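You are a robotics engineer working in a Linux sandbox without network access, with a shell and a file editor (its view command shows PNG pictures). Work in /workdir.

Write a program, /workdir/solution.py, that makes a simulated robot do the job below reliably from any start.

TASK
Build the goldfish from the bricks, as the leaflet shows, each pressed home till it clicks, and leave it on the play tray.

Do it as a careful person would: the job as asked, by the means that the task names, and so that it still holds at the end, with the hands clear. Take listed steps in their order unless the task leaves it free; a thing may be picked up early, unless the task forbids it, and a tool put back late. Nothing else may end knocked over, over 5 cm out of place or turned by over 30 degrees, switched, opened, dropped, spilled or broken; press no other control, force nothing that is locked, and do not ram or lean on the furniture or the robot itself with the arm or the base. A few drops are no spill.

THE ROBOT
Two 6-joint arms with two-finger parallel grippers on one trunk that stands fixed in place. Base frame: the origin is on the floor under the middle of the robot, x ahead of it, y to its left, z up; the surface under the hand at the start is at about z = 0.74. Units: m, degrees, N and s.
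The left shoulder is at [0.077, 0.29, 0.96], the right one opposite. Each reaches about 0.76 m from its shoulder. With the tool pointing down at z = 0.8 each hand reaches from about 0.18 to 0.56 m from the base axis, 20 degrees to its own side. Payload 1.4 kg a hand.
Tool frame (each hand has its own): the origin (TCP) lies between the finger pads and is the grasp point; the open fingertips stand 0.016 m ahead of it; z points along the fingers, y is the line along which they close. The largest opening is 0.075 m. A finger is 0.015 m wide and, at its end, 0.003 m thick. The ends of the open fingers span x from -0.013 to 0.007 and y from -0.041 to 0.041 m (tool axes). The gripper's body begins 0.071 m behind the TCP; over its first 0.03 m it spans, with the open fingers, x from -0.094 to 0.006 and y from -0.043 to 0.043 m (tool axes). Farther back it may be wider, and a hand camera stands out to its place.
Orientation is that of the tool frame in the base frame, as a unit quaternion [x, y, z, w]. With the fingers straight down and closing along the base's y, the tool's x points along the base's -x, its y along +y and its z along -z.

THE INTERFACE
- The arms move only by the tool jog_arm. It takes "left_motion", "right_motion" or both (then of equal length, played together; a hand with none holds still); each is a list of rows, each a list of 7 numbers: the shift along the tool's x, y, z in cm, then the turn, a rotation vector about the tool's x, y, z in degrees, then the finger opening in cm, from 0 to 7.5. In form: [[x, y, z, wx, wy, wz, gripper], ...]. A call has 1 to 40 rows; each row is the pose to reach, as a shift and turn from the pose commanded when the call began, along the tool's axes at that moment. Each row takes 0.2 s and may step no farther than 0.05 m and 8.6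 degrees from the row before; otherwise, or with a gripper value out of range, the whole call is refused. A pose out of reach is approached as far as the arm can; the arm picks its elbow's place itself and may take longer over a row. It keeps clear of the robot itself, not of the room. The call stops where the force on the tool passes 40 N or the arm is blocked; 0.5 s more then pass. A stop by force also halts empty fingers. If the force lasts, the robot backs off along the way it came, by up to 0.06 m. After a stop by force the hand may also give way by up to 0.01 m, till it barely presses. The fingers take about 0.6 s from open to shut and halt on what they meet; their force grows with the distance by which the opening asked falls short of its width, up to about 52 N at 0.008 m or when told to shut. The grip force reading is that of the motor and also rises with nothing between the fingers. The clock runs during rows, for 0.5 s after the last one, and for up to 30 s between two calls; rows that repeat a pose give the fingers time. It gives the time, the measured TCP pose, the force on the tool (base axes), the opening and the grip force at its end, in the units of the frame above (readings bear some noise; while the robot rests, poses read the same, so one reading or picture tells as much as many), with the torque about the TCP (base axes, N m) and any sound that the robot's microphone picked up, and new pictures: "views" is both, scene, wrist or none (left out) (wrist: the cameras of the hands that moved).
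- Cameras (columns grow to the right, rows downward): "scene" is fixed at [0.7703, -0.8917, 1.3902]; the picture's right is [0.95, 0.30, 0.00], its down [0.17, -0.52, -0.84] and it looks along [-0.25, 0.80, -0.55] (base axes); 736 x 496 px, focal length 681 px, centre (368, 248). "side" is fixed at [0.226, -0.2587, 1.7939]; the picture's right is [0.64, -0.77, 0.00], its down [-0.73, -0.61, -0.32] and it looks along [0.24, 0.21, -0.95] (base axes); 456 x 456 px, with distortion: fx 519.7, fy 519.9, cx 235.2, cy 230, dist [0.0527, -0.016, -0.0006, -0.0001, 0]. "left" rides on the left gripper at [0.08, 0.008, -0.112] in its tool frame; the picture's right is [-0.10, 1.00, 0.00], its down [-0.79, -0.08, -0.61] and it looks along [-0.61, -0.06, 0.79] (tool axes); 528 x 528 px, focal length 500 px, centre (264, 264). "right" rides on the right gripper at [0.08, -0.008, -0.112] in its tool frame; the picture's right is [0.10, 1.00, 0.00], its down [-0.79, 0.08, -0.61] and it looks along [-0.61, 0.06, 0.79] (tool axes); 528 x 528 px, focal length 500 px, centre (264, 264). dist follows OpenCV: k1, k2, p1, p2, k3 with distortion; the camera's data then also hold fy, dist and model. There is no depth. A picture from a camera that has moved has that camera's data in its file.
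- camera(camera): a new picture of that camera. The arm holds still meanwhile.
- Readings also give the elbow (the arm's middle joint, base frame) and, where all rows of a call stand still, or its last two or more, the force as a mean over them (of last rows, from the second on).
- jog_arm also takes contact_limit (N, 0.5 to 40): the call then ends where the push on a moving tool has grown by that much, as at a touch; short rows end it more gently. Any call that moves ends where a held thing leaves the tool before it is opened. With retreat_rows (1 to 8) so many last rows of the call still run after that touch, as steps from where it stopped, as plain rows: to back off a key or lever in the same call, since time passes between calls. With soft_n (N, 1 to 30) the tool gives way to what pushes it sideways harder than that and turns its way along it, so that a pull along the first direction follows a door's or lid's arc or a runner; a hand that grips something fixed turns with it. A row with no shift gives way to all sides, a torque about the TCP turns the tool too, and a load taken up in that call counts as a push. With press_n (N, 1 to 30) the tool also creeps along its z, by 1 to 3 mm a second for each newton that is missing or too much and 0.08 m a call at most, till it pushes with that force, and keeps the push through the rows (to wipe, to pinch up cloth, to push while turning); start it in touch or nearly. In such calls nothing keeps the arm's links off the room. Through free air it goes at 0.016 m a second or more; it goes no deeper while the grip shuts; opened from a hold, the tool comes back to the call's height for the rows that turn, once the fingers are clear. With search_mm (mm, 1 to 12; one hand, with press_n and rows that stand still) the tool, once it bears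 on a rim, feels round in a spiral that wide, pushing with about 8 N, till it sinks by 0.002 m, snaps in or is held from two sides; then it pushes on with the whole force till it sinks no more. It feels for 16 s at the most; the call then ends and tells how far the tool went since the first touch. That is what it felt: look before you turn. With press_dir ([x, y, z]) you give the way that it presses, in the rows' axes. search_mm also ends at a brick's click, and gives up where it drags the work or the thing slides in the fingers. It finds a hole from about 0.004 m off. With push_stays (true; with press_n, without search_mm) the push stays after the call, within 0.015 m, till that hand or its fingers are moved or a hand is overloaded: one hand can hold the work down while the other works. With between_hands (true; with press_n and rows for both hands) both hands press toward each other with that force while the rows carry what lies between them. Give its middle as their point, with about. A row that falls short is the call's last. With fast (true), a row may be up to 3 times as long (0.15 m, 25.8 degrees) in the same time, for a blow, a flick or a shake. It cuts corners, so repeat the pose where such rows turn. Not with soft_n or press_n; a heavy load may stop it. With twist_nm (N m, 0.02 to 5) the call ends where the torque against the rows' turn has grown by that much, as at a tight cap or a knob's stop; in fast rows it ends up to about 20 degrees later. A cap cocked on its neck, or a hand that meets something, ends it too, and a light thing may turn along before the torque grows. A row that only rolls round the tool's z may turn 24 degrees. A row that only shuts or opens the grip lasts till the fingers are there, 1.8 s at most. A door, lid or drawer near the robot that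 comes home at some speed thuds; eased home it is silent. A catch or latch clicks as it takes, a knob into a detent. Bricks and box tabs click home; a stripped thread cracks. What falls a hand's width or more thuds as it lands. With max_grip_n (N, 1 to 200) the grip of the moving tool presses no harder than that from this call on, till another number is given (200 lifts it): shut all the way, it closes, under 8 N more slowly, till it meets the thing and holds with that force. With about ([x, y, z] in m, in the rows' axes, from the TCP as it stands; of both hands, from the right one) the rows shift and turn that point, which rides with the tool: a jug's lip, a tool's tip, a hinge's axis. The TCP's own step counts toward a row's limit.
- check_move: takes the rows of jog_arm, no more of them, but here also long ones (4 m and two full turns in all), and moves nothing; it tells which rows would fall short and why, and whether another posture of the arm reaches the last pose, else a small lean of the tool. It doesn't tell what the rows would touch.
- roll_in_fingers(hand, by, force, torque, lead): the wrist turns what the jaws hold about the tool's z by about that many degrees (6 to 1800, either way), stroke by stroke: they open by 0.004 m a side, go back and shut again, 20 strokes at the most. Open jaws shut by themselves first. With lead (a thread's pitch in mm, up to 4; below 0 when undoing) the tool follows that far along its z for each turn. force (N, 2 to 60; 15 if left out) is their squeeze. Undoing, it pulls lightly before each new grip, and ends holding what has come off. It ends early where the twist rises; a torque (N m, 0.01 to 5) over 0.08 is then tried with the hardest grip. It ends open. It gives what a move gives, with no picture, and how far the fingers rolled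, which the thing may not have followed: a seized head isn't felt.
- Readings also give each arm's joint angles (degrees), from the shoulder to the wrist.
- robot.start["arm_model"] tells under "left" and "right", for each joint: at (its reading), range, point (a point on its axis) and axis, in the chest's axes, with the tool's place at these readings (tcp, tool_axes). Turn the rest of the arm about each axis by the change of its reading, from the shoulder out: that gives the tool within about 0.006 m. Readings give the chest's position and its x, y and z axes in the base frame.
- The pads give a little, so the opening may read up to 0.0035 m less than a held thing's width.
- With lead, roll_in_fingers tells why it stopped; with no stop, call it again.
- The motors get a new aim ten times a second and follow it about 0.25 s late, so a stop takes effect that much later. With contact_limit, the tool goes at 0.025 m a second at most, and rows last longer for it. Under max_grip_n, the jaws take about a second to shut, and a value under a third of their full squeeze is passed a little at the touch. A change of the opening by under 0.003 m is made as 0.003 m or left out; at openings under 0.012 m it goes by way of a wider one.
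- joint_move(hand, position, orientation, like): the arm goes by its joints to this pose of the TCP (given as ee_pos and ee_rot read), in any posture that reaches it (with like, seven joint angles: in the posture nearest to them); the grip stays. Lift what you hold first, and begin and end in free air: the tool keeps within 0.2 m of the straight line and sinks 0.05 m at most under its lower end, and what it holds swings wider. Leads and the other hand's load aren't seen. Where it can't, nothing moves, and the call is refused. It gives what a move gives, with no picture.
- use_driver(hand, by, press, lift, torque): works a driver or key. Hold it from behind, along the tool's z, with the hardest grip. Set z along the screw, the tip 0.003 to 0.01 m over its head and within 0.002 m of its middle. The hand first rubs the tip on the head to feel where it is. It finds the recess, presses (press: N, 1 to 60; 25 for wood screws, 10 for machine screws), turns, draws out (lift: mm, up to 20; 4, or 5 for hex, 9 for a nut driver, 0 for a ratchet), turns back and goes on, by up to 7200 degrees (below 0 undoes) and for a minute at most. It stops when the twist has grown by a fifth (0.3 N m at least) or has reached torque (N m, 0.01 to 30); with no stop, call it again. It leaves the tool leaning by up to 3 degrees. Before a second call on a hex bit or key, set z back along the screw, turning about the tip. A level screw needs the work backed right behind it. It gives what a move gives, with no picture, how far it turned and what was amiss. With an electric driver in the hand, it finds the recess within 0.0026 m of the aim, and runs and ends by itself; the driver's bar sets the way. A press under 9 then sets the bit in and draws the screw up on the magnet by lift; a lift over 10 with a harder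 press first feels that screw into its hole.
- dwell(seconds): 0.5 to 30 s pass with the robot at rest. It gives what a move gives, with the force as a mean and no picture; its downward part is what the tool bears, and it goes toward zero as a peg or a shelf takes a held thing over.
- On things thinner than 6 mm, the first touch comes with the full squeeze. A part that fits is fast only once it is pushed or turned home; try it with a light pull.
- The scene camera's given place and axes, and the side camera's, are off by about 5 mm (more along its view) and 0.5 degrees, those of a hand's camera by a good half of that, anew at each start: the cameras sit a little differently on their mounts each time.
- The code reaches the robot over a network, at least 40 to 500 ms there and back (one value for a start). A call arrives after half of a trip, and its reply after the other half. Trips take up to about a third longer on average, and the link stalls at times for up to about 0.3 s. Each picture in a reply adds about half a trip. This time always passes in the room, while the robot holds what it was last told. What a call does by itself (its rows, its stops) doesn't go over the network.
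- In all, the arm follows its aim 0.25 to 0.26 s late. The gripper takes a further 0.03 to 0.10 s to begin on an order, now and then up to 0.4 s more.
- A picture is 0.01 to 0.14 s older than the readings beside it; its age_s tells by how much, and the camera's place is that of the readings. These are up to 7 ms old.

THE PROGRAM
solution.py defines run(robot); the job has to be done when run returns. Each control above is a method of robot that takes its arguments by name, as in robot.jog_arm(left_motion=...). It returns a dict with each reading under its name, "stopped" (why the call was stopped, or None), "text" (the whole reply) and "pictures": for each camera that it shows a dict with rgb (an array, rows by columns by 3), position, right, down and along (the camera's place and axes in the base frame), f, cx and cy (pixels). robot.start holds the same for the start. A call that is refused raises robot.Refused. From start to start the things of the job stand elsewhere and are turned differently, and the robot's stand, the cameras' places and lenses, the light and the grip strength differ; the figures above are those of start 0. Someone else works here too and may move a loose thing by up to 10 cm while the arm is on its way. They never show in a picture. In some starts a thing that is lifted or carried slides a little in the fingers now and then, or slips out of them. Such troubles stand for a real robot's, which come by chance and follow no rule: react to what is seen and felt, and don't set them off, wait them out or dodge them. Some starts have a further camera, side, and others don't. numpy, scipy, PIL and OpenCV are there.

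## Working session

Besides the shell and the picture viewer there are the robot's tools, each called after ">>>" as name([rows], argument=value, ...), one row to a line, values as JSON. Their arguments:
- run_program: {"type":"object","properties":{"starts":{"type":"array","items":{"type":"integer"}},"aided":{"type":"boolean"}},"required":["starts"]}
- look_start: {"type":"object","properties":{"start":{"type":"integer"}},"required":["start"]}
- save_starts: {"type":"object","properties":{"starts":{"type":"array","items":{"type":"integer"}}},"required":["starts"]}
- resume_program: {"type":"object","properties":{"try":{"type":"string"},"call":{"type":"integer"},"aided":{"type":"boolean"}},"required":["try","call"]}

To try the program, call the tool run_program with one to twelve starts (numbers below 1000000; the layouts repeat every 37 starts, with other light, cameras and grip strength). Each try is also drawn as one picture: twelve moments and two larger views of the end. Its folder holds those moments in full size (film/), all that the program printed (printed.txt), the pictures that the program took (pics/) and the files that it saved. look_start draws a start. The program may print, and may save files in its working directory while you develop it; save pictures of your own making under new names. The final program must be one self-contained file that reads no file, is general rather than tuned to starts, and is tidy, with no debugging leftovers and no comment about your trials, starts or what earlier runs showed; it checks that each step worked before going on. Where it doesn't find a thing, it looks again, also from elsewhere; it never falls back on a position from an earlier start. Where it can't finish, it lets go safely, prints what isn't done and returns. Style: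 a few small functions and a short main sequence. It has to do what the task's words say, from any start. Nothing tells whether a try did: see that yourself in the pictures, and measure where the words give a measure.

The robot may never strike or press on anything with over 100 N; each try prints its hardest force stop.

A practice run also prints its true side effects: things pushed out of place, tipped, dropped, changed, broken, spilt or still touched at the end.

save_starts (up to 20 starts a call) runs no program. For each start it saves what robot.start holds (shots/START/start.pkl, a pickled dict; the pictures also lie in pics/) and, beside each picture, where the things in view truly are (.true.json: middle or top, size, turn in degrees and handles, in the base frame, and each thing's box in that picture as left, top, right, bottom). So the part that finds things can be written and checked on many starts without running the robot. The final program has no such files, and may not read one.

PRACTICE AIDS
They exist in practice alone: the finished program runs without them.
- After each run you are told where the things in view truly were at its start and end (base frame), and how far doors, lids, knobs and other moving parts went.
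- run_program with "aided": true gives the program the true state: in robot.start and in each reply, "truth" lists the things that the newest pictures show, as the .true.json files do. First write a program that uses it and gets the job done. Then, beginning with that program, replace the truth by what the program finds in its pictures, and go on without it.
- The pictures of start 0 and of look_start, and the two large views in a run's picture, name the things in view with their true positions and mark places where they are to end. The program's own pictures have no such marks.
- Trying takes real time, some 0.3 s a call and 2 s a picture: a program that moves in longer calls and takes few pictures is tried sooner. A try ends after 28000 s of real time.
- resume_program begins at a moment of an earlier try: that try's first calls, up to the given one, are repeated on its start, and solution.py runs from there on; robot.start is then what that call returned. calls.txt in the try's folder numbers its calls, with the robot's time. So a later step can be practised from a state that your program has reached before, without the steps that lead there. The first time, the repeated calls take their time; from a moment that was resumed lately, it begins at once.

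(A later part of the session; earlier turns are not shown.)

```bash
cd /workdir && cat src/c_arm.py src/e_scene.py
```

```text
# ---------------------------------------------------------------- the arms

HANDS = ('left', 'right')
ROOT = {'left': np.array([0.06, 0.3, 0.96]), 'right': np.array([0.06, -0.3, 0.96])}
UPPER_ARM, FOREARM, WRIST, HAND = 0.264, 0.2522, 0.0741, 0.1662
FINGER_SET, SHOULDER_SET, ELBOW_SET, FINGERTIP = 0.044, 0.02, np.radians(13.76), 0.016
# Joints, in degrees: bearing, shoulder, elbow, wrist pitch, wrist side, roll.
LOWEST, HIGHEST = np.array([-140, -60, 20, -87, -87, -117]), np.array([140, 117, 170, 87, 87, 117])
RESERVE = np.array([10, 10, 17, 6, 15, 12])
STIFFNESS = np.array([80, 75, 75, 10, 10, 10])
LAG = np.array([0.28, 0.65, 0.5, 0.45, 0.6, 0.35])
RUN_UP = np.array([0, 2.2, 0, 2.0, 2.4, 2.0])
WIDEST = 0.075


class Trouble(Exception):
    """A step didn't work out."""


class Stopped(Trouble):
    """The robot ended a move by itself."""


def forward(hand, joints):
    bearing, shoulder, elbow, pitch, side, roll = np.radians(joints)
    out = np.array([np.cos(bearing), np.sin(bearing), 0])

    def link(angle):
        return np.sin(angle) * out + np.cos(angle) * UP

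    total = shoulder + elbow + pitch
    z = np.cos(side) * link(total) + np.sin(side) * np.array([-out[1], out[0], 0])
    x = np.cos(roll) * link(total + np.pi / 2) + np.sin(roll) * np.cross(z, link(total + np.pi / 2))
    wrist = ROOT[hand] + SHOULDER_SET * out + UPPER_ARM * link(shoulder) \
        + FOREARM * link(shoulder + elbow - ELBOW_SET) + WRIST * link(total)
    return frame(np.stack([x, np.cross(z, x), z], 1), wrist + HAND * z + FINGER_SET * x)


def inverse(hand, poses):
    """Joints for one or many tool poses; beyond reach, those of the stretched arm."""
    x, z = poses[..., :3, 0], poses[..., :3, 2]
    wrist = poses[..., :3, 3] - FINGER_SET * x - HAND * z - ROOT[hand]
    bearing = np.arctan2(wrist[..., 1], wrist[..., 0])
    c, s = np.cos(bearing), np.sin(bearing)
    (x_out, x_side, x_up), (z_out, z_side, z_up), (out, _, up) = (
        (v[..., 0] * c + v[..., 1] * s, v[..., 1] * c - v[..., 0] * s, v[..., 2]) for v in (x, z, wrist))
    total, side = np.arctan2(z_out, z_up) % (2 * np.pi), np.arcsin(np.clip(z_side, -1, 1))
    out, up = out - SHOULDER_SET - WRIST * np.sin(total), up - WRIST * np.cos(total)
    length = np.clip(np.hypot(out, up), 0.05, UPPER_ARM + FOREARM - 0.0012)
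    elbow = np.arccos((length ** 2 - UPPER_ARM ** 2 - FOREARM ** 2) / (2 * UPPER_ARM * FOREARM)) + ELBOW_SET
    shoulder = np.arctan2(out, up) - np.arccos((UPPER_ARM ** 2 + length ** 2 - FOREARM ** 2) / (2 * UPPER_ARM * length))
    roll = np.arctan2(x_side / np.cos(side), x_out * np.cos(total) - x_up * np.sin(total))
    return np.degrees(np.stack([bearing, shoulder, elbow, total - shoulder - elbow, side, roll], -1))


def leeway(hand, poses):
    """How far the joints keep from their limits, as a share of what they should keep in reserve."""
    joints = inverse(hand, poses)
    return (np.minimum(joints - LOWEST, HIGHEST - joints) / RESERVE).min(-1)


def jacobian(hand, joints, point):
    """How a point that rides with the tool shifts, and how the tool turns, for each radian of each joint."""
    here, columns = inv(forward(hand, joints)), []
    for step in np.eye(6) * 0.01:
        change = forward(hand, joints + step) @ here
        columns.append(np.r_[apply(change, point) - point, untwist(change)[3:]] / np.radians(0.01))
    return np.array(columns).T


def pointing(yaw, tilt):
    """Fingers down, the camera looking toward `yaw`, then tilted so that they point that way too."""
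    return turn('ZY', [yaw, -tilt]) @ np.diag([-1.0, 1.0, -1.0])


def between(hand, start, end, stride):
    """Even steps in the joints, none of which shifts the tool by much more than `stride`."""
    step = untwist(inv(forward(hand, start)) @ forward(hand, end))
    count = int(max(norm(step[:3]), norm(step[3:]) / 3, np.abs(end - start).max() / 200) / stride) + 1
    return [start + (end - start) * k / count for k in range(1, count + 1)]


class Arm:
    """One arm. Its poses are the readings, put right by what its camera has shown against the base plate."""

    def __init__(self, robot, hand):
        self.robot, self.hand, self.reply = robot, hand, robot.start
        self.error, self.offset, self.mount = np.eye(3), np.zeros(3), np.eye(4)
        self.command, self.adrift, self.lags = self.joints(), False, np.array([LAG, LAG])
        self.opening, self.load, self.clicks = WIDEST, None, 0

    def value(self, name):
        return self.reply[f'{self.hand}_{name}']

    def width(self):
        return self.value('grip_width')

    def reading(self):
        return frame(Rotation.from_quat(self.value('ee_rot')).as_matrix(), self.value('ee_pos'))

    def joints(self):
        return inverse(self.hand, self.reading())

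    def swing(self, poses):
        x, y = poses[..., :2, 3].reshape(-1, 2).mean(0) - ROOT[self.hand][:2]
        return np.array([(x, -y, 0), (y, x, 0), (0, 0, np.hypot(x, y))]) / np.hypot(x, y)

    def tool(self, joints=None):
        pose = frame(pos=self.offset) @ (self.reading() if joints is None else forward(self.hand, joints))
        return frame(self.swing(pose) @ self.error @ self.swing(pose).T @ pose[:3, :3], pose[:3, 3])

    def as_read(self, poses):
        """What the readings would be with the tool at one or many poses."""
        read, swing = poses.copy(), self.swing(poses)
        read[..., :3, :3] = swing @ self.error.T @ swing.T @ poses[..., :3, :3]
        read[..., :3, 3] -= self.offset
        return read

    def joints_for(self, pose):
        return inverse(self.hand, self.as_read(pose)).clip(LOWEST, HIGHEST)

    def level(self, pose, yaw=None):
        """Learns from the base plate, which lies flat on the tray but was seen at `pose`; returns where it is then."""
        seen, swing = inv(self.tool()) @ pose, self.swing(self.tool())
        fix = turn('z', yaw_of(pose) if yaw is None else yaw) @ pose[:3, :3].T
        self.error = swing.T @ fix @ swing @ self.error
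        self.offset[2] += TRAY_TOP - (self.tool() @ seen)[2, 3]
        return self.tool() @ seen

    def carried(self):
        return [(self.load.shape, self.tool() @ self.load.pose)] if self.load else []

    def view(self):
        picture = (self.reply.get('pictures') or {}).get(self.hand) \
            or self.robot.camera(camera=self.hand)['pictures'][self.hand]
        view = View(picture, self.tool() @ self.mount)
        view.cover_hand(self.mount, self.width())
        return view

    def reset(self):
        """In free air: makes the commanded pose, from which all rows count, a known one."""
        self.command, self.adrift = self.joints().clip(LOWEST + 1, HIGHEST - 1), False
        pose = forward(self.hand, self.command)
        self.reply = self.robot.joint_move(hand=self.hand, position=pose[:3, 3].tolist(),
                                           orientation=Rotation.from_matrix(pose[:3, :3]).as_quat().tolist())

    def play(self, path, opening=None, look=False):
        """Commands the joint positions one after another, in as many rows and calls as they need."""
        self.opening = self.opening if opening is None else float(np.clip(opening, 0, WIDEST))
        path = np.clip([self.command, *path], LOWEST, HIGHEST)
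        path = [joints for start, end in zip(path, path[1:]) for joints in between(self.hand, start, end, 0.04)]
        while path:
            batch, path, back = path[:40], path[40:], inv(forward(self.hand, self.command))
            steps = [untwist(back @ forward(self.hand, joints)) for joints in batch]
            rows = [np.r_[step[:3] * 100, np.degrees(step[3:]), self.opening * 100].tolist() for step in steps]
            options = {'views': 'wrist'} if look and not path else {}
            self.reply = self.robot.jog_arm(**{f'{self.hand}_motion': rows}, **options)
            self.command = batch[-1]
            heard = ' '.join(line for line in self.reply['text'].splitlines() if line.startswith('heard'))
            self.clicks += heard.count('click') - heard.count('pop')
            if self.reply['stopped']:
                self.command, self.adrift = self.joints(), True
                raise Stopped(f"the {self.hand} arm was stopped: {self.reply['stopped']}")

    def glide(self, path, opening=None, look=False, stride=0.032):
        """Moves through the joint positions, leading each joint by as much as its friction holds it back."""
        at, lead, rows, commands = self.joints(), np.zeros(6), [], []
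        for start, end in zip([at, *path], path):
            steps = [start, *between(self.hand, start, end, stride)]
            rows += [*steps[1:-1], 0.35 * steps[-2] + 0.65 * end, end]
        for joints in rows + rows[-1:]:
            moving = np.abs(joints - at) > 0.15
            lead, at = np.where(moving, LAG * np.sign(joints - at), lead), np.where(moving, joints, at)
            commands.append(joints + lead)
        self.play(commands, opening, look)

    def move(self, *poses, opening=None, look=False):
        self.glide([self.joints_for(pose) for pose in poses], opening, look, stride=0.014)

    def grip(self, opening, look=False):
        self.play([self.joints()] * 4, opening, look)

    def axes(self):
        """As rows: outward in the plane of the arm, across that plane, and up."""
        return turn('z', self.joints()[0]).T

    def rates(self, point):
        """How a point shifts (m) and the tool turns (degrees) in these axes, for each degree of each joint."""
        shift, spin = np.split(jacobian(self.hand, self.joints(), point - self.offset), 2)
        return np.vstack([np.radians(self.axes() @ shift), self.axes() @ spin])

    def nudge(self, turns, sides):
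        """Turns joints by less than they stick: each backs off to the given side and comes in with a run-up."""
        sides, goal, which = sides * (turns != 0), self.joints() + turns, (np.int8(sides > 0), range(6))
        self.play([goal + sides * (share * RUN_UP - self.lags[which]) for share in (1, 0.7, 0.3, 0, 0)], look=True)
        short = np.clip(sides * (self.joints() - goal), -0.3, 0.3)
        self.lags[which] = np.clip(self.lags[which] + 0.3 * short, 0.4 * LAG, 1.6 * LAG)

    def bear(self, point, shift, force):
        """Shifts a point within the plane of the arm and then pushes there; both are given as (outward, up)."""
        rates, turns = self.rates(point), np.zeros(6)
        turns[1:4] = np.linalg.solve(rates[[0, 2, 4], 1:4], [*shift, 0])
        there = self.joints() + turns
        push = np.degrees(np.degrees(force @ rates[[0, 2]]) / STIFFNESS)
        if shift[1]:
            there += LAG * np.clip(turns / 0.3, -1, 1)
            path = [*np.linspace(self.command, there, 4)[1:], there + push / 2]
        else:
            path = np.linspace(self.command, there + push, 5)[1:-1]
        self.play([*path, there + push, there + push], look=True)

    def press(self, pose, point, force):
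        """Holds the tool to a pose while it pushes straight down at a point."""
        goal = self.joints_for(pose) - np.degrees(np.degrees(force * self.rates(point)[2]) / STIFFNESS)
        with suppress(Stopped):
            self.play([*np.linspace(self.command, goal, 5)[1:], goal], look=True)

    def relax(self):
        self.play(np.linspace(self.command, self.joints(), 3)[1:])


# ---------------------------------------------------------------- what is where

EASEL_LEAN, RIM_HEIGHT = np.tan(np.radians(27)), 0.006


class Scene:
    """The arms, the tray, the base plate with what is built on it, and the loose bricks."""

    def __init__(self, arms, tray, base):
        self.arms, self.tray, self.base = arms, tray, base
        self.built, self.loose, self.merit = alone(BASE), [], 0.6

    def facing(self, pose):
        """A bare base plate looks the same both ways round: it keeps the end that was meant for the head."""
        return max(spins(BASE, pose)[:1 + (len(self.built) == 1)], key=lambda pose: pose[:3, 0] @ self.base[:3, 0])

    def merge(self, seen, wanted):
        """Keeps, of the known and the newly seen bricks, the surest ones that the wanted shapes allow."""
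        bricks, self.loose = sorted(self.loose + seen, key=lambda brick: -brick.score), []
        for brick in bricks:
            middle = apply(brick.pose, brick.shape.middle)
            if sum(known.shape is brick.shape for known in self.loose) < wanted.count(brick.shape) \
                    and self.within_reach(middle) and clear_of(self.things(), middle[None], 0.002):
                self.loose.append(brick)

    def within_reach(self, point):
        along, beyond, height = apply(inv(self.tray), point)
        return abs(along) < TRAY_HALF[0] + 0.12 and -TRAY_HALF[1] - 0.15 < beyond < TRAY_HALF[1] + 0.01 and height > -0.008

    def things(self, without=None, model=True):
        return [(brick.shape, brick.pose) for brick in self.loose if brick is not without] \
            + [(shape, self.base @ place) for shape, place in self.built if model]

    def clear(self, points, without=None, model=True, grow=0.0):
        """Whether the points keep off the table, the bricks and the leaflet that leans behind the tray."""
        _, beyond, height = apply(inv(self.tray), points).T
        return height.min() > -0.006 and (beyond - height * EASEL_LEAN).max() < TRAY_HALF[1] + 0.012 \
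            and clear_of(self.things(without, model), points, grow)

    def room_for(self, grip, pose, without=None, model=True):
        return self.clear(apply(pose @ grip.pose, hand_points(grip.width, grip.wide, 0.002)), without, model)

    def on_tray(self, points, margin):
        return (np.abs(apply(inv(self.tray), points)[:, :2]) < TRAY_HALF - margin).all()

    def free_spots(self, brick):
        """Places on the tray where the brick could lie, turned any way."""
        radius = norm(brick.shape.extent[:2])
        ends = TRAY_HALF - radius - 0.022
        spots = apply(self.tray, np.mgrid[-1:1:25j, -1:1:9j, 0:1].reshape(3, -1).T * (*ends, 0))
        disc = np.vstack([circle(0, 0, 0.003, share * radius + 0.008, 16)[:, :3] for share in (0, 0.5, 1)])
        return [spot[:2] for spot in spots if clear_of(self.things(brick), spot + disc, 0.003)]

    def plate_places(self):
        """Poses to which the base plate can slide straight over the tray."""
        rim = BASE.edges[BASE.edges[:, 2] == 0][::4, :3] + 0.003 * UP
        for along, across, yaw in product(np.arange(-6, 7) * 0.02, np.arange(-12, 13) * 0.012, range(-30, 31, 10)):
            shift = self.tray[:3, :2] @ (along, across)
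            way = [flat(*self.base[:3, 3] + share * shift, yaw_of(self.base) + share * yaw) for share in (1, 0.75, 0.5)]
            if self.on_tray(apply(way[0], BASE.corners), 0.018) \
                    and clear_of(self.things(model=False), np.vstack([apply(pose, rim) for pose in way]), 0.016):
                yield way[0]
```

```bash
cd /workdir && cat src/f_job.py src/g_handle.py
```

```text
# ---------------------------------------------------------------- moving about and looking around

SURE = 0.42


class Job:
    """The robot's two arms, of which one works at a time, and what they know of the table."""

    def __init__(self, robot):
        self.robot, self.arms = robot, [Arm(robot, hand) for hand in HANDS]
        self.steps = [Step(*part, LEAFLET[:number]) for number, part in enumerate(LEAFLET)]
        self.scene, self.arm, self.chance = None, self.arms[0], np.random.default_rng(0)
        self.ready, self.excused = False, 0

    def done(self):
        return self.steps[:len(self.scene.built) - 1 if self.scene else 0]

    def left_to_do(self):
        return self.steps[len(self.done()):]

    def wanted(self):
        return [step.shape for step in self.left_to_do()]

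    def unclicked(self):
        """How many of the bricks that are built in weren't heard to click, or have popped loose since."""
        return len(self.done()) - sum(arm.clicks for arm in self.arms)

    def next_step(self):
        """The leaflet leaves the order of the eyes free, so the one that is easier to fit last goes last."""
        number, earlier = len(self.done()), self.scene.built[1:]
        if self.wanted()[:2] == [EYE, EYE]:
            pairs = [(Step(*a, earlier), Step(*b, earlier + [a])) for a, b in permutations(LEAFLET[number:number + 2])]
            self.steps[number:number + 2] = min(pairs, key=lambda pair: min(
                seat_costs(arm, pair[1], self.scene.base).min() for arm in self.arms))
        return self.steps[number]

    def use(self, arm):
        if arm is not self.arm:
            travel(self.scene, self.arm, resting(self.arm.hand), look=False)
        self.arm = arm
        return arm

    def overview(self):
        return View(self.robot.camera(camera='scene')['pictures']['scene'])


def resting(hand):
    bearing = 50 if hand == 'left' else -50
    return frame(pointing(bearing, 0), ROOT[hand] + turn('z', bearing) @ (0.23, 0, 0))


def travel(scene, arm, goal, opening=None, look=True):
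    """Takes the hand up, across and down to the goal, no higher than what stands in the way demands."""
    if arm.adrift:
        arm.reset()
    start, points = arm.tool(), hand_points(0.0, WIDEST, 0.0)
    if arm.load:
        points = np.vstack([points, apply(arm.load.pose, arm.load.shape.edges[::3, :3])])
    for level in np.arange(min(start[2, 3], goal[2, 3]), 1.0, 0.012).tolist() + [1.0]:
        way = [arm.joints_for(raised(pose, max(level - pose[2, 3], 0))) for pose in (start, goal)]
        if all(scene.clear(apply(arm.tool(joints), points), grow=0.011) for joints in between(arm.hand, *way, 0.014)):
            break
    path = [joints for joints, pose in zip(way, (start, goal)) if level > pose[2, 3] + 0.002]
    arm.glide(path + [arm.joints_for(goal)], opening, look)
    if np.abs(arm.command - arm.joints()).max() > 4:
        arm.adrift = True
        raise Trouble(f"the {arm.hand} arm didn't get where it was sent")


@cache
def lookouts(hand):
    """Tool poses well above the bricks from which the hand's camera sees the table."""
    grid = product(range(-60, 61, 12), (0.16, 0.22, 0.28, 0.34, 0.4, 0.46), (-0.065, -0.015), range(-60, 61, 30),
                   (-15, 0, 15, 30))
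    poses = np.array([frame(pointing(bearing + aside, tilt), ROOT[hand] + turn('z', bearing) @ (out, 0, height))
                      for bearing, out, height, aside, tilt in grid])
    return poses[leeway(hand, poses) > 0.8]


def overlook(job, points, weights, arms):
    """The view from a lookout, seldom the same, that shows much of the weighted points; also how well it shows each."""
    options = []
    for arm in arms:
        poses = lookouts(arm.hand)
        blank, into = View(job.robot.start['pictures'][arm.hand]), inv(poses @ arm.mount)
        blank.cover_hand(arm.mount, arm.width() if arm.load else WIDEST)
        local = points @ into[:, :3, :3].transpose(0, 2, 1) + into[:, None, :3, 3]
        window = cv2.distanceTransform(blank.free, cv2.DIST_L2, 3)
        margin = sample(window, blank.pixels(local)) * local[..., 2] / blank.focal
        shown = np.interp(margin, [0.006, 0.028], [0, 1]) * np.interp(norm(local, axis=2), [0.34, 0.56], [1, 0])
        worth = shown @ weights * job.chance.uniform(0.85, 1, len(poses)) * (1 if arm is job.arm else 0.7)
        best = next(number for number in np.argsort(-worth)
                    if job.scene.clear(apply(raised(poses[number], -0.03), hand_points(0.0, WIDEST, 0.0))))
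        options.append((worth[best], arm, poses[best], shown[best]))
    _, arm, pose, shown = max(options, key=lambda option: option[0])
    travel(job.scene, job.use(arm), pose, None if arm.load else WIDEST)
    return arm.view(), shown


def locate_model(job, arm):
    """Finds the base plate with this arm's camera, helped by the fixed one, and levels the arm on it."""
    scene = job.scene
    for _ in range(5):
        studs = apply(scene.base, np.insert(BASE.studs, 2, PLATE, 1))
        view, _ = overlook(job, studs, np.ones(len(studs)), [arm])
        pose, merit = find_model(view, scene.tray, scene.built, arm.carried())
        if merit > SURE and lean_of(pose) < 10:
            pose = scene.facing(pose)
            unmoved = not job.ready and abs(yaw_of(inv(scene.base) @ pose)) < 7
            scene.base = arm.level(pose, yaw_of(scene.base) if unmoved else None)
            return scene.base
        view = job.overview()
        pose, merit = find_model(view, scene.tray, scene.built)
        scene.base = scene.facing(view.grounded(pose)) if merit > 0.25 else scene.base
    raise Trouble("the base plate isn't to be seen")


def missing(job, least):
    """The shapes of which too few loose bricks are known with at least this score."""
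    sure = [brick.shape for brick in job.scene.loose if brick.score > least]
    return [shape for shape in dict.fromkeys(job.wanted()) if sure.count(shape) < job.wanted().count(shape)]


def note_bricks(job, view):
    """Adds the loose bricks that a picture shows upright on the table to what is known."""
    scene, masks = job.scene, colour_masks(view, job.scene.tray)
    for shape, place in scene.built[1:]:
        masks[shape.colour] &= 1 - silhouette(view, apply(scene.base @ place, shape.edges[:, :3]), 10)
    seen = [Brick(brick.shape, on_table(brick.pose), brick.score) for colour, mask in masks.items()
            for brick in detect(view, mask, [shape for shape in dict.fromkeys(job.wanted()) if shape.colour == colour])]
    scene.merge([brick for brick in seen if clear_of([(BASE, scene.base)], brick.pose[None, :3, 3], 0.004)], job.wanted())


def note_strays(job, view):
    """Looks in a picture for missing bricks that may have fallen over or onto something."""
    scene, masks = job.scene, colour_masks(view, job.scene.tray)
    base, merit = fit_model(view, masks, scene.built, scene.base)
    things = [(shape, (base if merit > SURE else scene.base) @ place) for shape, place in scene.built] \
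        + [(brick.shape, fit(view, alone(brick.shape), brick.pose, HELD, reach=20)[0])
           for brick in scene.loose if brick.score > 0.7]
    scene.merge([brick for shape in missing(job, 0.7) for brick in detect_stray(view, masks[shape.colour], shape, things)],
                job.wanted())


def survey(job, near=None):
    """Looks over the tray and around it until all bricks are found; for strays, first near the given point."""
    grid = np.mgrid[-0.42:0.42:29j, -0.27:0.12:14j, 0:1].reshape(3, -1).T
    points, weights = apply(job.scene.tray, grid), np.where((np.abs(grid[:, :2]) < TRAY_HALF).all(1), 1, 0.04)
    if near is not None:
        weights = np.sqrt(weights) * np.exp(-norm((points - near)[:, :2], axis=1) / 0.05)
    for count in range(14):
        view, shown = overlook(job, points, weights, job.arms)
        weights *= 1 - 0.85 * shown
        note_bricks(job, view)
        if near is not None and missing(job, 0.7):
            note_strays(job, view)
        if not missing(job, 0.7 - 0.012 * count):
            return


def prepare(job):
    """Finds the cameras' places on the hands, the tray and the base plate, and makes both arms agree on that."""
    for arm in job.arms:
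        first = calibrate(View(job.robot.start['pictures'][arm.hand]), Arm(job.robot, arm.hand).reading(), WIDEST)
        arm.reset()
        arm.glide([arm.joints_for(resting(arm.hand))], WIDEST, look=True)
        second = calibrate(View(arm.reply['pictures'][arm.hand]), arm.reading(), arm.width())
        arm.mount = max(first, second, key=merit_of)[0]
    view = job.overview()
    tray, clear = find_tray(view)
    base, merit = find_model(view, tray, alone(BASE))
    if clear < 0.35 or merit < 0.2:
        raise Trouble("the tray with the base plate isn't to be seen")
    scene = job.scene = Scene(job.arms, tray, view.grounded(base))
    fixed, left, right = [scene.base[:3, 3]] + [locate_model(job, arm)[:3, 3] for arm in job.arms]
    apart, shift = ((gap if norm(gap) < 0.04 else 0 * gap) for gap in (right - left, left - fixed))
    job.arms[0].offset += apart / 2
    job.arms[1].offset -= apart / 2
    scene.base, scene.tray, job.ready = frame(pos=-apart / 2) @ scene.base, frame(pos=shift + apart / 2) @ tray, True


# ---------------------------------------------------------------- taking and putting down

def see_brick(scene, view, brick, pose, wide):
    """Where a loose brick lies that is expected near a pose."""
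    shape = brick.shape
    search = dict(reach=55, yaws=(-8, -4, 0, 4, 8), depths=(0.96, 1, 1.04)) if wide else dict(reach=20)
    pose, merit = fit(view, alone(shape), pose, [0.01, 0.01, 0.005, 0.03, 0.03, 0.15], **search)
    inside = (silhouette(view, apply(pose, shape.corners)) & view.free) > 0
    share = colour_masks(view, scene.tray)[shape.colour][inside].sum() / max(inside.sum(), 1)
    poor = merit < 0.36 or (merit < 0.5 and share < (0.1 if shape.colour in PATCHY else 0.6))
    if poor or not clear_of(scene.things(brick), apply(pose, shape.middle[None])):
        raise Trouble(f"the {shape.name} isn't where it was")
    return pose


def see_load(arm, view, others=()):
    """Measures how the held brick sits in the fingers; it may have slid or turned there."""
    load, parts = arm.load, alone(arm.load.shape)
    pose, merit = fit(view, parts, arm.tool() @ load.pose, HELD, others, reach=12)
    if merit < 0.85 * load.score:
        guesses = [arm.tool() @ frame(turn('y', angle)) @ load.pose for angle in range(-24, 25, 8)]
        pose, merit = max([(pose, merit)] + [fit(view, parts, guess, LOOSE, others, 35, depths=(0.96, 1, 1.04))
                                             for guess in guesses], key=merit_of)
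    if merit < 0.3 or arm.width() < 0.004:
        raise Trouble(f"the {load.shape.name} isn't seen in the fingers")
    load.pose, load.score = inv(arm.tool()) @ pose, merit
    return pose


def follow_load(arm, view, others):
    """Like `see_load`; but the distance from the camera, which is hard to see, changes only as far as a slide shows."""
    load, pose = arm.load, arm.tool() @ arm.load.pose
    sight = frame(view.pose[:3, :3], apply(pose, load.shape.height * UP))
    seen, merit = fit(view, [(load.shape, inv(sight) @ pose)], sight, ACROSS_SIGHT, others, reach=8)
    if merit < 0.88 * load.score or norm((seen - sight)[:3, 3]) > 0.0005:
        seen, ray = see_load(arm, view, others) @ inv(pose) @ sight, unit((sight - view.pose)[:3, 3])
        moved = (seen - sight)[:3, 3]
        limit = 2 * norm(np.cross(moved, ray))
        seen[:3, 3] += ray * (np.clip(moved @ ray, -limit, limit) - moved @ ray)
    load.pose, load.score = inv(arm.tool()) @ seen @ inv(sight) @ pose, max(load.score * 0.97, (merit + load.score) / 2)
    return arm.tool() @ load.pose


def see_model(scene, view, others=(), guesses=()):
    """Where the base plate is: near one of the guesses, near its last pose, or anywhere else in the picture."""
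    pose, merit, masks = None, 0.0, colour_masks(view, scene.tray)
    for guess in [*guesses, scene.base]:
        pose, merit = max((pose, merit), fit_model(view, masks, scene.built, guess, others), key=merit_of)
        if merit > 0.9 * scene.merit:
            break
    else:
        found, better = find_model(view, scene.tray, scene.built, others)
        pose, merit = (scene.facing(found), better) if better > 1.1 * merit else (pose, merit)
    if merit < 0.4:
        raise Trouble("the base plate isn't where it was")
    scene.merit = merit
    return pose


def straddle(scene, arm, grip, pose, see, good=lambda tool: True):
    """Brings the open fingers round a thing, again if they don't stand well; returns its pose."""
    travel(scene, arm, raised(pose @ grip.approach, 0.04), grip.wide)
    pose, bias = see(arm.view(), pose, True), np.zeros(3)
    for attempt in range(6):
        goal = frame(pos=bias) @ squared(pose) @ grip.approach
        arm.move(*[raised(arm.tool(), 0.025)] * (attempt > 0), raised(goal, 0.022), goal, look=True)
        pose = see(arm.view(), pose, False)
        miss = (pose @ grip.approach - arm.tool())[:3, 3]
        slack = 0.0015 + 0.0004 * attempt
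        if norm(miss[:2]) < 2 * slack and -slack < miss[2] < 0.004 and (good(inv(pose) @ arm.tool()) or attempt > 3):
            return pose
        bias = np.clip(bias + 0.6 * miss, -0.004, 0.004)
    raise Trouble("the fingers didn't get round the brick")


def feel_for_stud(arm):
    """Raises fingers that stand round an eye till they can close over its body, and rests them on that."""
    for _ in range(5):
        arm.grip(0.0125)
        if arm.width() < 0.0133:
            break
        arm.grip(0.02)
        arm.move(raised(arm.tool(), 0.0025))
    arm.bear(apply(arm.tool(), FINGERTIP * UP), (0, -0.004), (0, -1.5))


def take(job, brick, route, good=lambda tool: True):
    """Picks a loose brick up. `good` tells whether a tool pose, in the brick's axes, will do."""
    scene, (arm, grip, source) = job.scene, route
    try:
        brick.pose = straddle(scene, job.use(arm), grip, source,
                              lambda view, pose, wide: see_brick(scene, view, brick, pose, wide), good)
    finally:
        scene.loose.remove(brick)
    if grip.by_stud:
        feel_for_stud(arm)
    arm.grip(0)
    if not -0.004 < arm.width() - grip.width < 0.002:
        raise Trouble(f"the {brick.shape.name} wasn't gripped squarely")
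    arm.load = Brick(brick.shape, inv(arm.tool()) @ brick.pose, 0.55)
    arm.glide([arm.joints_for(raised(arm.tool(), 0.03))], look=True)
    see_load(arm, arm.view())
    return arm


def let_go(scene, arm):
    """Opens the fingers as far as there is room and lifts the hand clear."""
    width, tool = arm.width(), arm.tool()
    near = [(shape, pose) for shape, pose in scene.things() if shape is not BASE]
    room = [gap for gap in (0.014, 0.009)
            if clear_of(near, apply(tool, hand_points(width + 0.005, width + gap, 0.0)))]
    arm.load = None
    arm.grip(width + max(room + [0.005]))
    arm.move(raised(arm.tool(), 0.035), look=True)


def put_down(scene, arm, pose):
    """Sets the held brick down on the tray at this pose."""
    travel(scene, arm, raised(pose @ inv(arm.load.pose), 0.03))
    with suppress(Trouble):
        see_load(arm, arm.view())
    arm.move(raised(pose @ inv(arm.load.pose), -0.004))
    brick = Brick(*arm.carried()[0])
    let_go(scene, arm)
    leant = lean_of(brick.pose) > 5
    brick.pose = on_table(see_brick(scene, arm.view(), brick, on_table(brick.pose) if leant else brick.pose, leant))
    scene.loose.append(brick)
    return brick


def reach_model(job, arm, grip):
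    """Brings the fingers to a place on the base plate or on what is built."""
    scene = job.scene
    scene.base = straddle(scene, job.use(arm), grip, scene.base, lambda view, pose, _: see_model(scene, view, (), [pose]))


def shift_plate(job):
    """Slides the base plate over the tray if the arms can work on it much better elsewhere."""
    scene, work = job.scene, workload(job.scene, job.left_to_do())
    turns = 2 if len(scene.built) == 1 else 1
    scene.base = min(spins(BASE, scene.base)[:turns], key=work)
    now = work(scene.base)
    places = sorted(((min(map(work, spins(BASE, pose)[:turns])) + 60 * norm((pose - scene.base)[:2, 3]), pose)
                     for pose in scene.plate_places()), key=lambda place: place[0])
    for cost, target in places[:30]:
        route = cost < now - 4 and plate_route(scene, target)
        if route:
            break
    else:
        return
    arm, grip = route
    reach_model(job, arm, grip)
    arm.grip(0)
    held = inv(arm.tool()) @ scene.base
    way = [flat(*(scene.base + share * (target - scene.base))[:3, 3],
                yaw_of(scene.base) + share * wrap(yaw_of(target) - yaw_of(scene.base))) for share in (0, 0.5, 1)]
    arm.move(*[raised(pose, 0.004) @ inv(held) for pose in way], raised(target, -0.003) @ inv(held))
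    scene.base = arm.tool() @ held
    arm.grip(arm.width() + 0.005)
    arm.move(raised(arm.tool(), 0.035), look=True)
    scene.base = min(spins(BASE, see_model(scene, arm.view()))[:turns], key=work)
```

```bash
cd /workdir && cat src/h_seat.py src/z_main.py
```

```text
# ---------------------------------------------------------------- seating a brick

class Seating:
    """Brings the held brick onto its studs.

    The arm is exact only across its own plane. So the brick is lined up that way in the air, set on the studs
    a little short of its seat, and drawn along the plane until it sinks in.
    """

    def __init__(self, scene, arm, step):
        self.scene, self.arm, self.step = scene, arm, step
        self.depths, self.aim, self.contact, self.clicks = [0.0], 0.0, [], arm.clicks
        self.span = norm(step.studs - step.centre, axis=1).max()
        self.over = max(place[2, 3] + shape.height for shape, place in step.near) + 0.018
        self.force = 9 + 2.2 * len(step.studs)
        self.hardest = min(2 * self.force, 32)

    def tool_at(self, shift):
        return frame(pos=shift) @ self.scene.base @ self.step.place @ inv(self.arm.load.pose)

    def find_seat(self):
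        """Hovers over the seat. Rows of studs look alike, so the hand steps aside till an end of the plate shows."""
        arm, scene = self.arm, self.scene
        for aside in (0, 0.035, 0.07, -0.04):
            tool = self.tool_at((self.over + abs(aside)) * UP)
            travel(scene, arm, frame(pos=aside * unit(tool[:3, 0] * (1, 1, 0))) @ tool)
            view = arm.view()
            base, masks = see_model(scene, view, arm.carried()), colour_masks(view, scene.tray)
            here, *beside = (likeness(view, masks, scene.built, base @ hop, arm.carried()) for hop in HOPS)
            if here > max(beside) + 0.012 and scene.merit > 0.46 and lean_of(base) < 8:
                scene.base = arm.level(base)
                break
        else:
            raise Trouble("the seat isn't to be made out")
        if leeway(arm.hand, arm.as_read(self.tool_at(0.01 * UP))) < 0.2:
            raise Trouble("the seat is out of reach with this grip")
        if norm((self.tool_at(self.over * UP) - arm.tool())[:3, 3]) > 0.025:
            travel(scene, arm, self.tool_at(self.over * UP))

    def look(self, afresh=False):
        """Finds the brick and its seat. A touch bends the arm, so the plate's pose is kept only from free air."""
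        arm, scene, view = self.arm, self.scene, self.arm.view()
        guesses = [arm.tool() @ pose for pose in self.contact]
        base = see_model(scene, view, arm.carried(), guesses)
        if all(norm((base @ self.step.place - guess @ self.step.place)[:2, 3]) > 0.012 for guess in guesses + [scene.base]):
            raise Trouble("the base plate has moved")
        others = [(shape, base @ place) for shape, place in scene.built[1:]]
        self.brick = follow_load(arm, view, others)
        self.seat, self.ray = base @ self.step.place, unit((self.brick - view.pose)[:3, 3])
        if afresh:
            # Over the pale tray a brick looks too far off, over the dark plate too near.
            self.depths = [0.55 * (fit(view, alone(self.step.shape), self.brick, HELD, others)[0] - self.brick)[:3, 3] @ self.ray]
        self.measure()
        self.contact = [inv(arm.tool()) @ base] * int(self.gap < STUD_HEIGHT + 0.001)
        scene.base = scene.base if self.contact else base

    def measure(self):
        """The brick against its seat: outward, across, up, the turn, and the gap at its lowest stud."""
        self.depth = np.median(self.depths[-3:])
        brick, centre = frame(pos=self.depth * self.ray) @ self.brick, self.step.centre
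        self.point, self.turned = apply(brick, centre), yaw_of(inv(self.seat) @ brick)
        self.miss = self.point - apply(self.seat, centre)
        self.out, self.across, self.up = self.arm.axes() @ self.miss
        self.gap = apply(inv(self.seat) @ brick, self.step.studs)[:, 2].min()

    def feel_depth(self):
        """Resting on the studs or on a plate beside its seat, the brick's height is known, and so its distance."""
        rests = [STUD_HEIGHT] + [self.step.shape.height] * len(self.step.ways)
        off = min((self.gap - rest for rest in rests), key=abs)
        if norm(self.miss[:2]) > 0.0011 and abs(off) < 0.0025:
            self.depths.append(self.depth - off / self.ray[2])
            self.measure()

    def caught(self):
        return norm(self.miss[:2]) < 0.0015 and self.gap < STUD_HEIGHT - 0.0004

    def come_near(self):
        self.away = self.seat[:3, :3] @ self.step.ways.sum(0)
        self.side = 1 if self.arm.axes()[0] @ self.away > 0 else -1
        shift = 0.003 * self.away + 0.002 * self.side * self.arm.axes()[0]
        heights = [self.over - 0.004] * int(self.up > self.over - 0.012) + [0.011]
        self.arm.move(*[self.tool_at(shift + height * UP) for height in heights], look=True)
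        self.look()

    def line_up(self):
        """In the air, nudges shoulder and wrist joints, each only if what it mainly governs is off."""
        for count in range(9):
            errors = np.array([self.up - 0.009, self.out - 0.0025 * self.side, self.across - self.aim, self.turned])
            fine = 0.00022 + 0.00003 * count
            off = np.abs(errors) > (0.0035 if errors[0] < 0 else 0.007, 0.0025 if self.away.any() else 0.006, fine,
                                    np.degrees(fine / (self.span + 1e-6)))
            if not off.any():
                return True
            rates, joints, turns = self.arm.rates(self.point), np.array([1, 3, 4, 5])[off], np.zeros(6)
            turns[joints] = np.linalg.solve(rates[np.ix_(np.array([2, 0, 1, 5])[off], joints)], -errors[off])
            sides = np.where(self.arm.axes() @ self.away @ rates[:3] > 0, 1, -1)
            sides[1] = -1
            self.arm.nudge(turns, sides)
            self.look()
        return False

    def draw_in(self):
        """Sets the brick on the studs, draws it over its seat and presses where it seems to sink in."""
        self.arm.bear(self.point, (0.0018 * self.side - self.out, STUD_HEIGHT - 0.001 - self.up), (0, -3.5))
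        way, pull, passes, before, tried = -self.side, 0.9, 0, np.inf, np.inf
        for _ in range(10):
            self.look()
            self.feel_depth()
            stuck = abs(self.out - before) < max(0.0003, abs(before) / 2)
            close = abs(self.out) < np.interp(pull * stuck, [1.3, 1.8, 2.7], [0.0003, 0.0007, 0.0015])
            if (self.caught() or close and abs(self.across) < 0.001) and abs(self.out - tried) > 0.0002:
                if self.press_home():
                    return True
                tried = self.out
            if way * self.out > 0.0007:
                way, passes = -way, passes + 1
            if abs(self.across - self.aim) > 0.0007 or self.gap > STUD_HEIGHT + 0.0018 or passes > 1 or pull > 3:
                return False
            before, pull = self.out, pull + 0.45 * stuck
            self.arm.bear(self.point, (way * max(0.0003 - way * self.out, 0.0003), 0), (way * pull, -4))
        return False

    def press_home(self):
        """Presses, and harder as long as the brick is on its way down; tells whether it is down."""
        for count in range(4):
            force, self.force = self.force, min(self.force + 4, self.hardest)
            self.arm.press(self.seat @ inv(self.brick) @ frame(pos=-self.depth * self.ray) @ self.arm.tool(),
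                           self.point, force)
            self.look()
            clicked = self.arm.clicks > self.clicks and norm(np.cross(self.miss, self.ray)) < 0.001
            down = clicked or (self.caught() and self.up < 0.0015)
            if clicked or (down and count) or self.gap > STUD_HEIGHT - 0.0009:
                break
        self.arm.relax()
        return down

    def back_off(self):
        """Lifts the brick off the studs; tells whether it came free."""
        self.arm.move(raised(self.arm.tool(), max(0.014 - self.up, 0.003)), look=True)
        self.look()
        return not self.contact

    def finish(self):
        """Ends with the brick on its studs, as a rule all the way down."""
        self.find_seat()
        self.look(afresh=True)
        try:
            for self.aim in (0, 0, 0, 0.0004, -0.0004, 0.0008, -0.0008):
                self.come_near()
                if self.line_up() and self.draw_in():
                    return
                if not self.back_off():
                    self.arm.move(self.tool_at(self.up * UP), look=True)
                    self.look()
                    if self.press_home() or self.caught():
                        return
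            raise Trouble(f"the {self.step.shape.name} didn't go onto its studs")
        except Trouble:
            if not self.caught():
                raise


def tamp(job, step, forces):
    """Presses on a brick with the fingertips, harder each time, till a click is heard; tells whether it could."""
    route, before = tamping_route(job.scene, step), job.unclicked()
    if route:
        arm, grip = route
        reach_model(job, arm, grip)
        tip, drop = apply(arm.tool(), FINGERTIP * UP), (job.scene.base @ grip.pose - arm.tool())[2, 3]
        arm.bear(tip, (0, drop - 0.002), (0, -3))
        for force in forces:
            if job.unclicked() >= before:
                arm.press(arm.tool(), apply(arm.tool(), FINGERTIP * UP), force)
        arm.relax()
        arm.move(raised(arm.tool(), 0.035))
    return bool(route)


def make_fast(job):
    """Presses on the latest bricks while clicks are missing; those that stay away get another try at the end."""
    job.scene.base, tamped = see_model(job.scene, job.arm.view()), 0
    for step in reversed(job.done()):
        if job.unclicked() > (job.excused if job.left_to_do() else 0) and tamped < 3:
            tamped += tamp(job, step, (7, 12) if tamped else (7, 14, 22, 30))
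    job.excused = job.unclicked()


# ---------------------------------------------------------------- the job

PATIENCE, LONGEST = 12, 7200


def fetch(job, step):
    """Picks up the step's brick with a grip that suits its seat, moving it elsewhere first if need be."""
    scene = job.scene
    bricks = [brick for brick in scene.loose if brick.shape is step.shape]
    if not bricks:
        raise Trouble(f"no loose {step.shape.name} is to be seen")
    brick = min(bricks, key=lambda brick: (not brick.astray(), direct_costs(scene, step, brick.pose).min()))
    for _ in range(4):
        route = lean_of(brick.pose) < 20 and direct_route(scene, step, brick, brick.pose)
        if route:
            grip = route[1]
            step.costs[step.grips.index(grip)] += 0.5
            return take(job, brick, route, lambda tool: grip.by_stud or step.suits(tool, grip.width))
        route, stop = (None, None) if brick.astray() else detour(scene, step, brick)
        arm = take(job, brick, route or rescue_route(scene, brick))
        brick = put_down(scene, arm, stop if route else parking_place(scene, arm))
    raise Trouble(f"the {step.shape.name} can't be brought to its seat")


def lay_out(job):
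    if not job.scene.loose:
        survey(job)
    shift_plate(job)


def add_brick(job, step):
    if step in job.left_to_do():
        arm = fetch(job, step)
        Seating(job.scene, arm, step).finish()
        job.scene.built.append((step.shape, step.place))
        let_go(job.scene, arm)
    make_fast(job)


def free_hand(job):
    """Lifts the hand clear, finds the model anew and sets down what the hand holds."""
    scene, arm = job.scene, job.arm
    if arm.load and arm.width() > 0.004:
        arm.move(raised(arm.tool(), 0.03))
    else:
        let_go(scene, arm)
    try:
        locate_model(job, arm)
    finally:
        if arm.load:
            put_down(scene, arm, parking_place(scene, arm))


def recover(job):
    near = job.arm.tool()[:3, 3]
    free_hand(job)
    if missing(job, 0):
        survey(job, near)
    shift_plate(job)


def persist(job, action, *details):
    """Carries an action out, starting over after each setback; tells whether it worked in the end."""
    for setbacks in range(PATIENCE):
        if job.arm.reply['clock'] > LONGEST:
            break
        try:
            if setbacks and job.ready:
                recover(job)
            action(job, *details)
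            return True
        except (Trouble, job.robot.Refused) as trouble:
            print(f"Setback: {trouble}")
    return False


def withdraw(job):
    """Sets down what is still held and takes the hand away from the work."""
    for _ in range(3):
        with suppress(Trouble, job.robot.Refused):
            if job.arm.load or job.arm.opening == 0:
                free_hand(job)
            return travel(job.scene, job.arm, resting(job.arm.hand), WIDEST, look=False)


def run(robot):
    job = Job(robot)
    going = persist(job, prepare) and persist(job, lay_out)
    while going and job.left_to_do():
        going = persist(job, add_brick, job.next_step())
    if job.scene:
        withdraw(job)
    if job.left_to_do():
        print("Not done; still to be fitted:", ', '.join(shape.name for shape in job.wanted()))
    elif job.unclicked() > 0:
        print(f"All bricks are in place, but {job.unclicked()} of them weren't heard to click.")
    else:
        print("The goldfish is built.")
```

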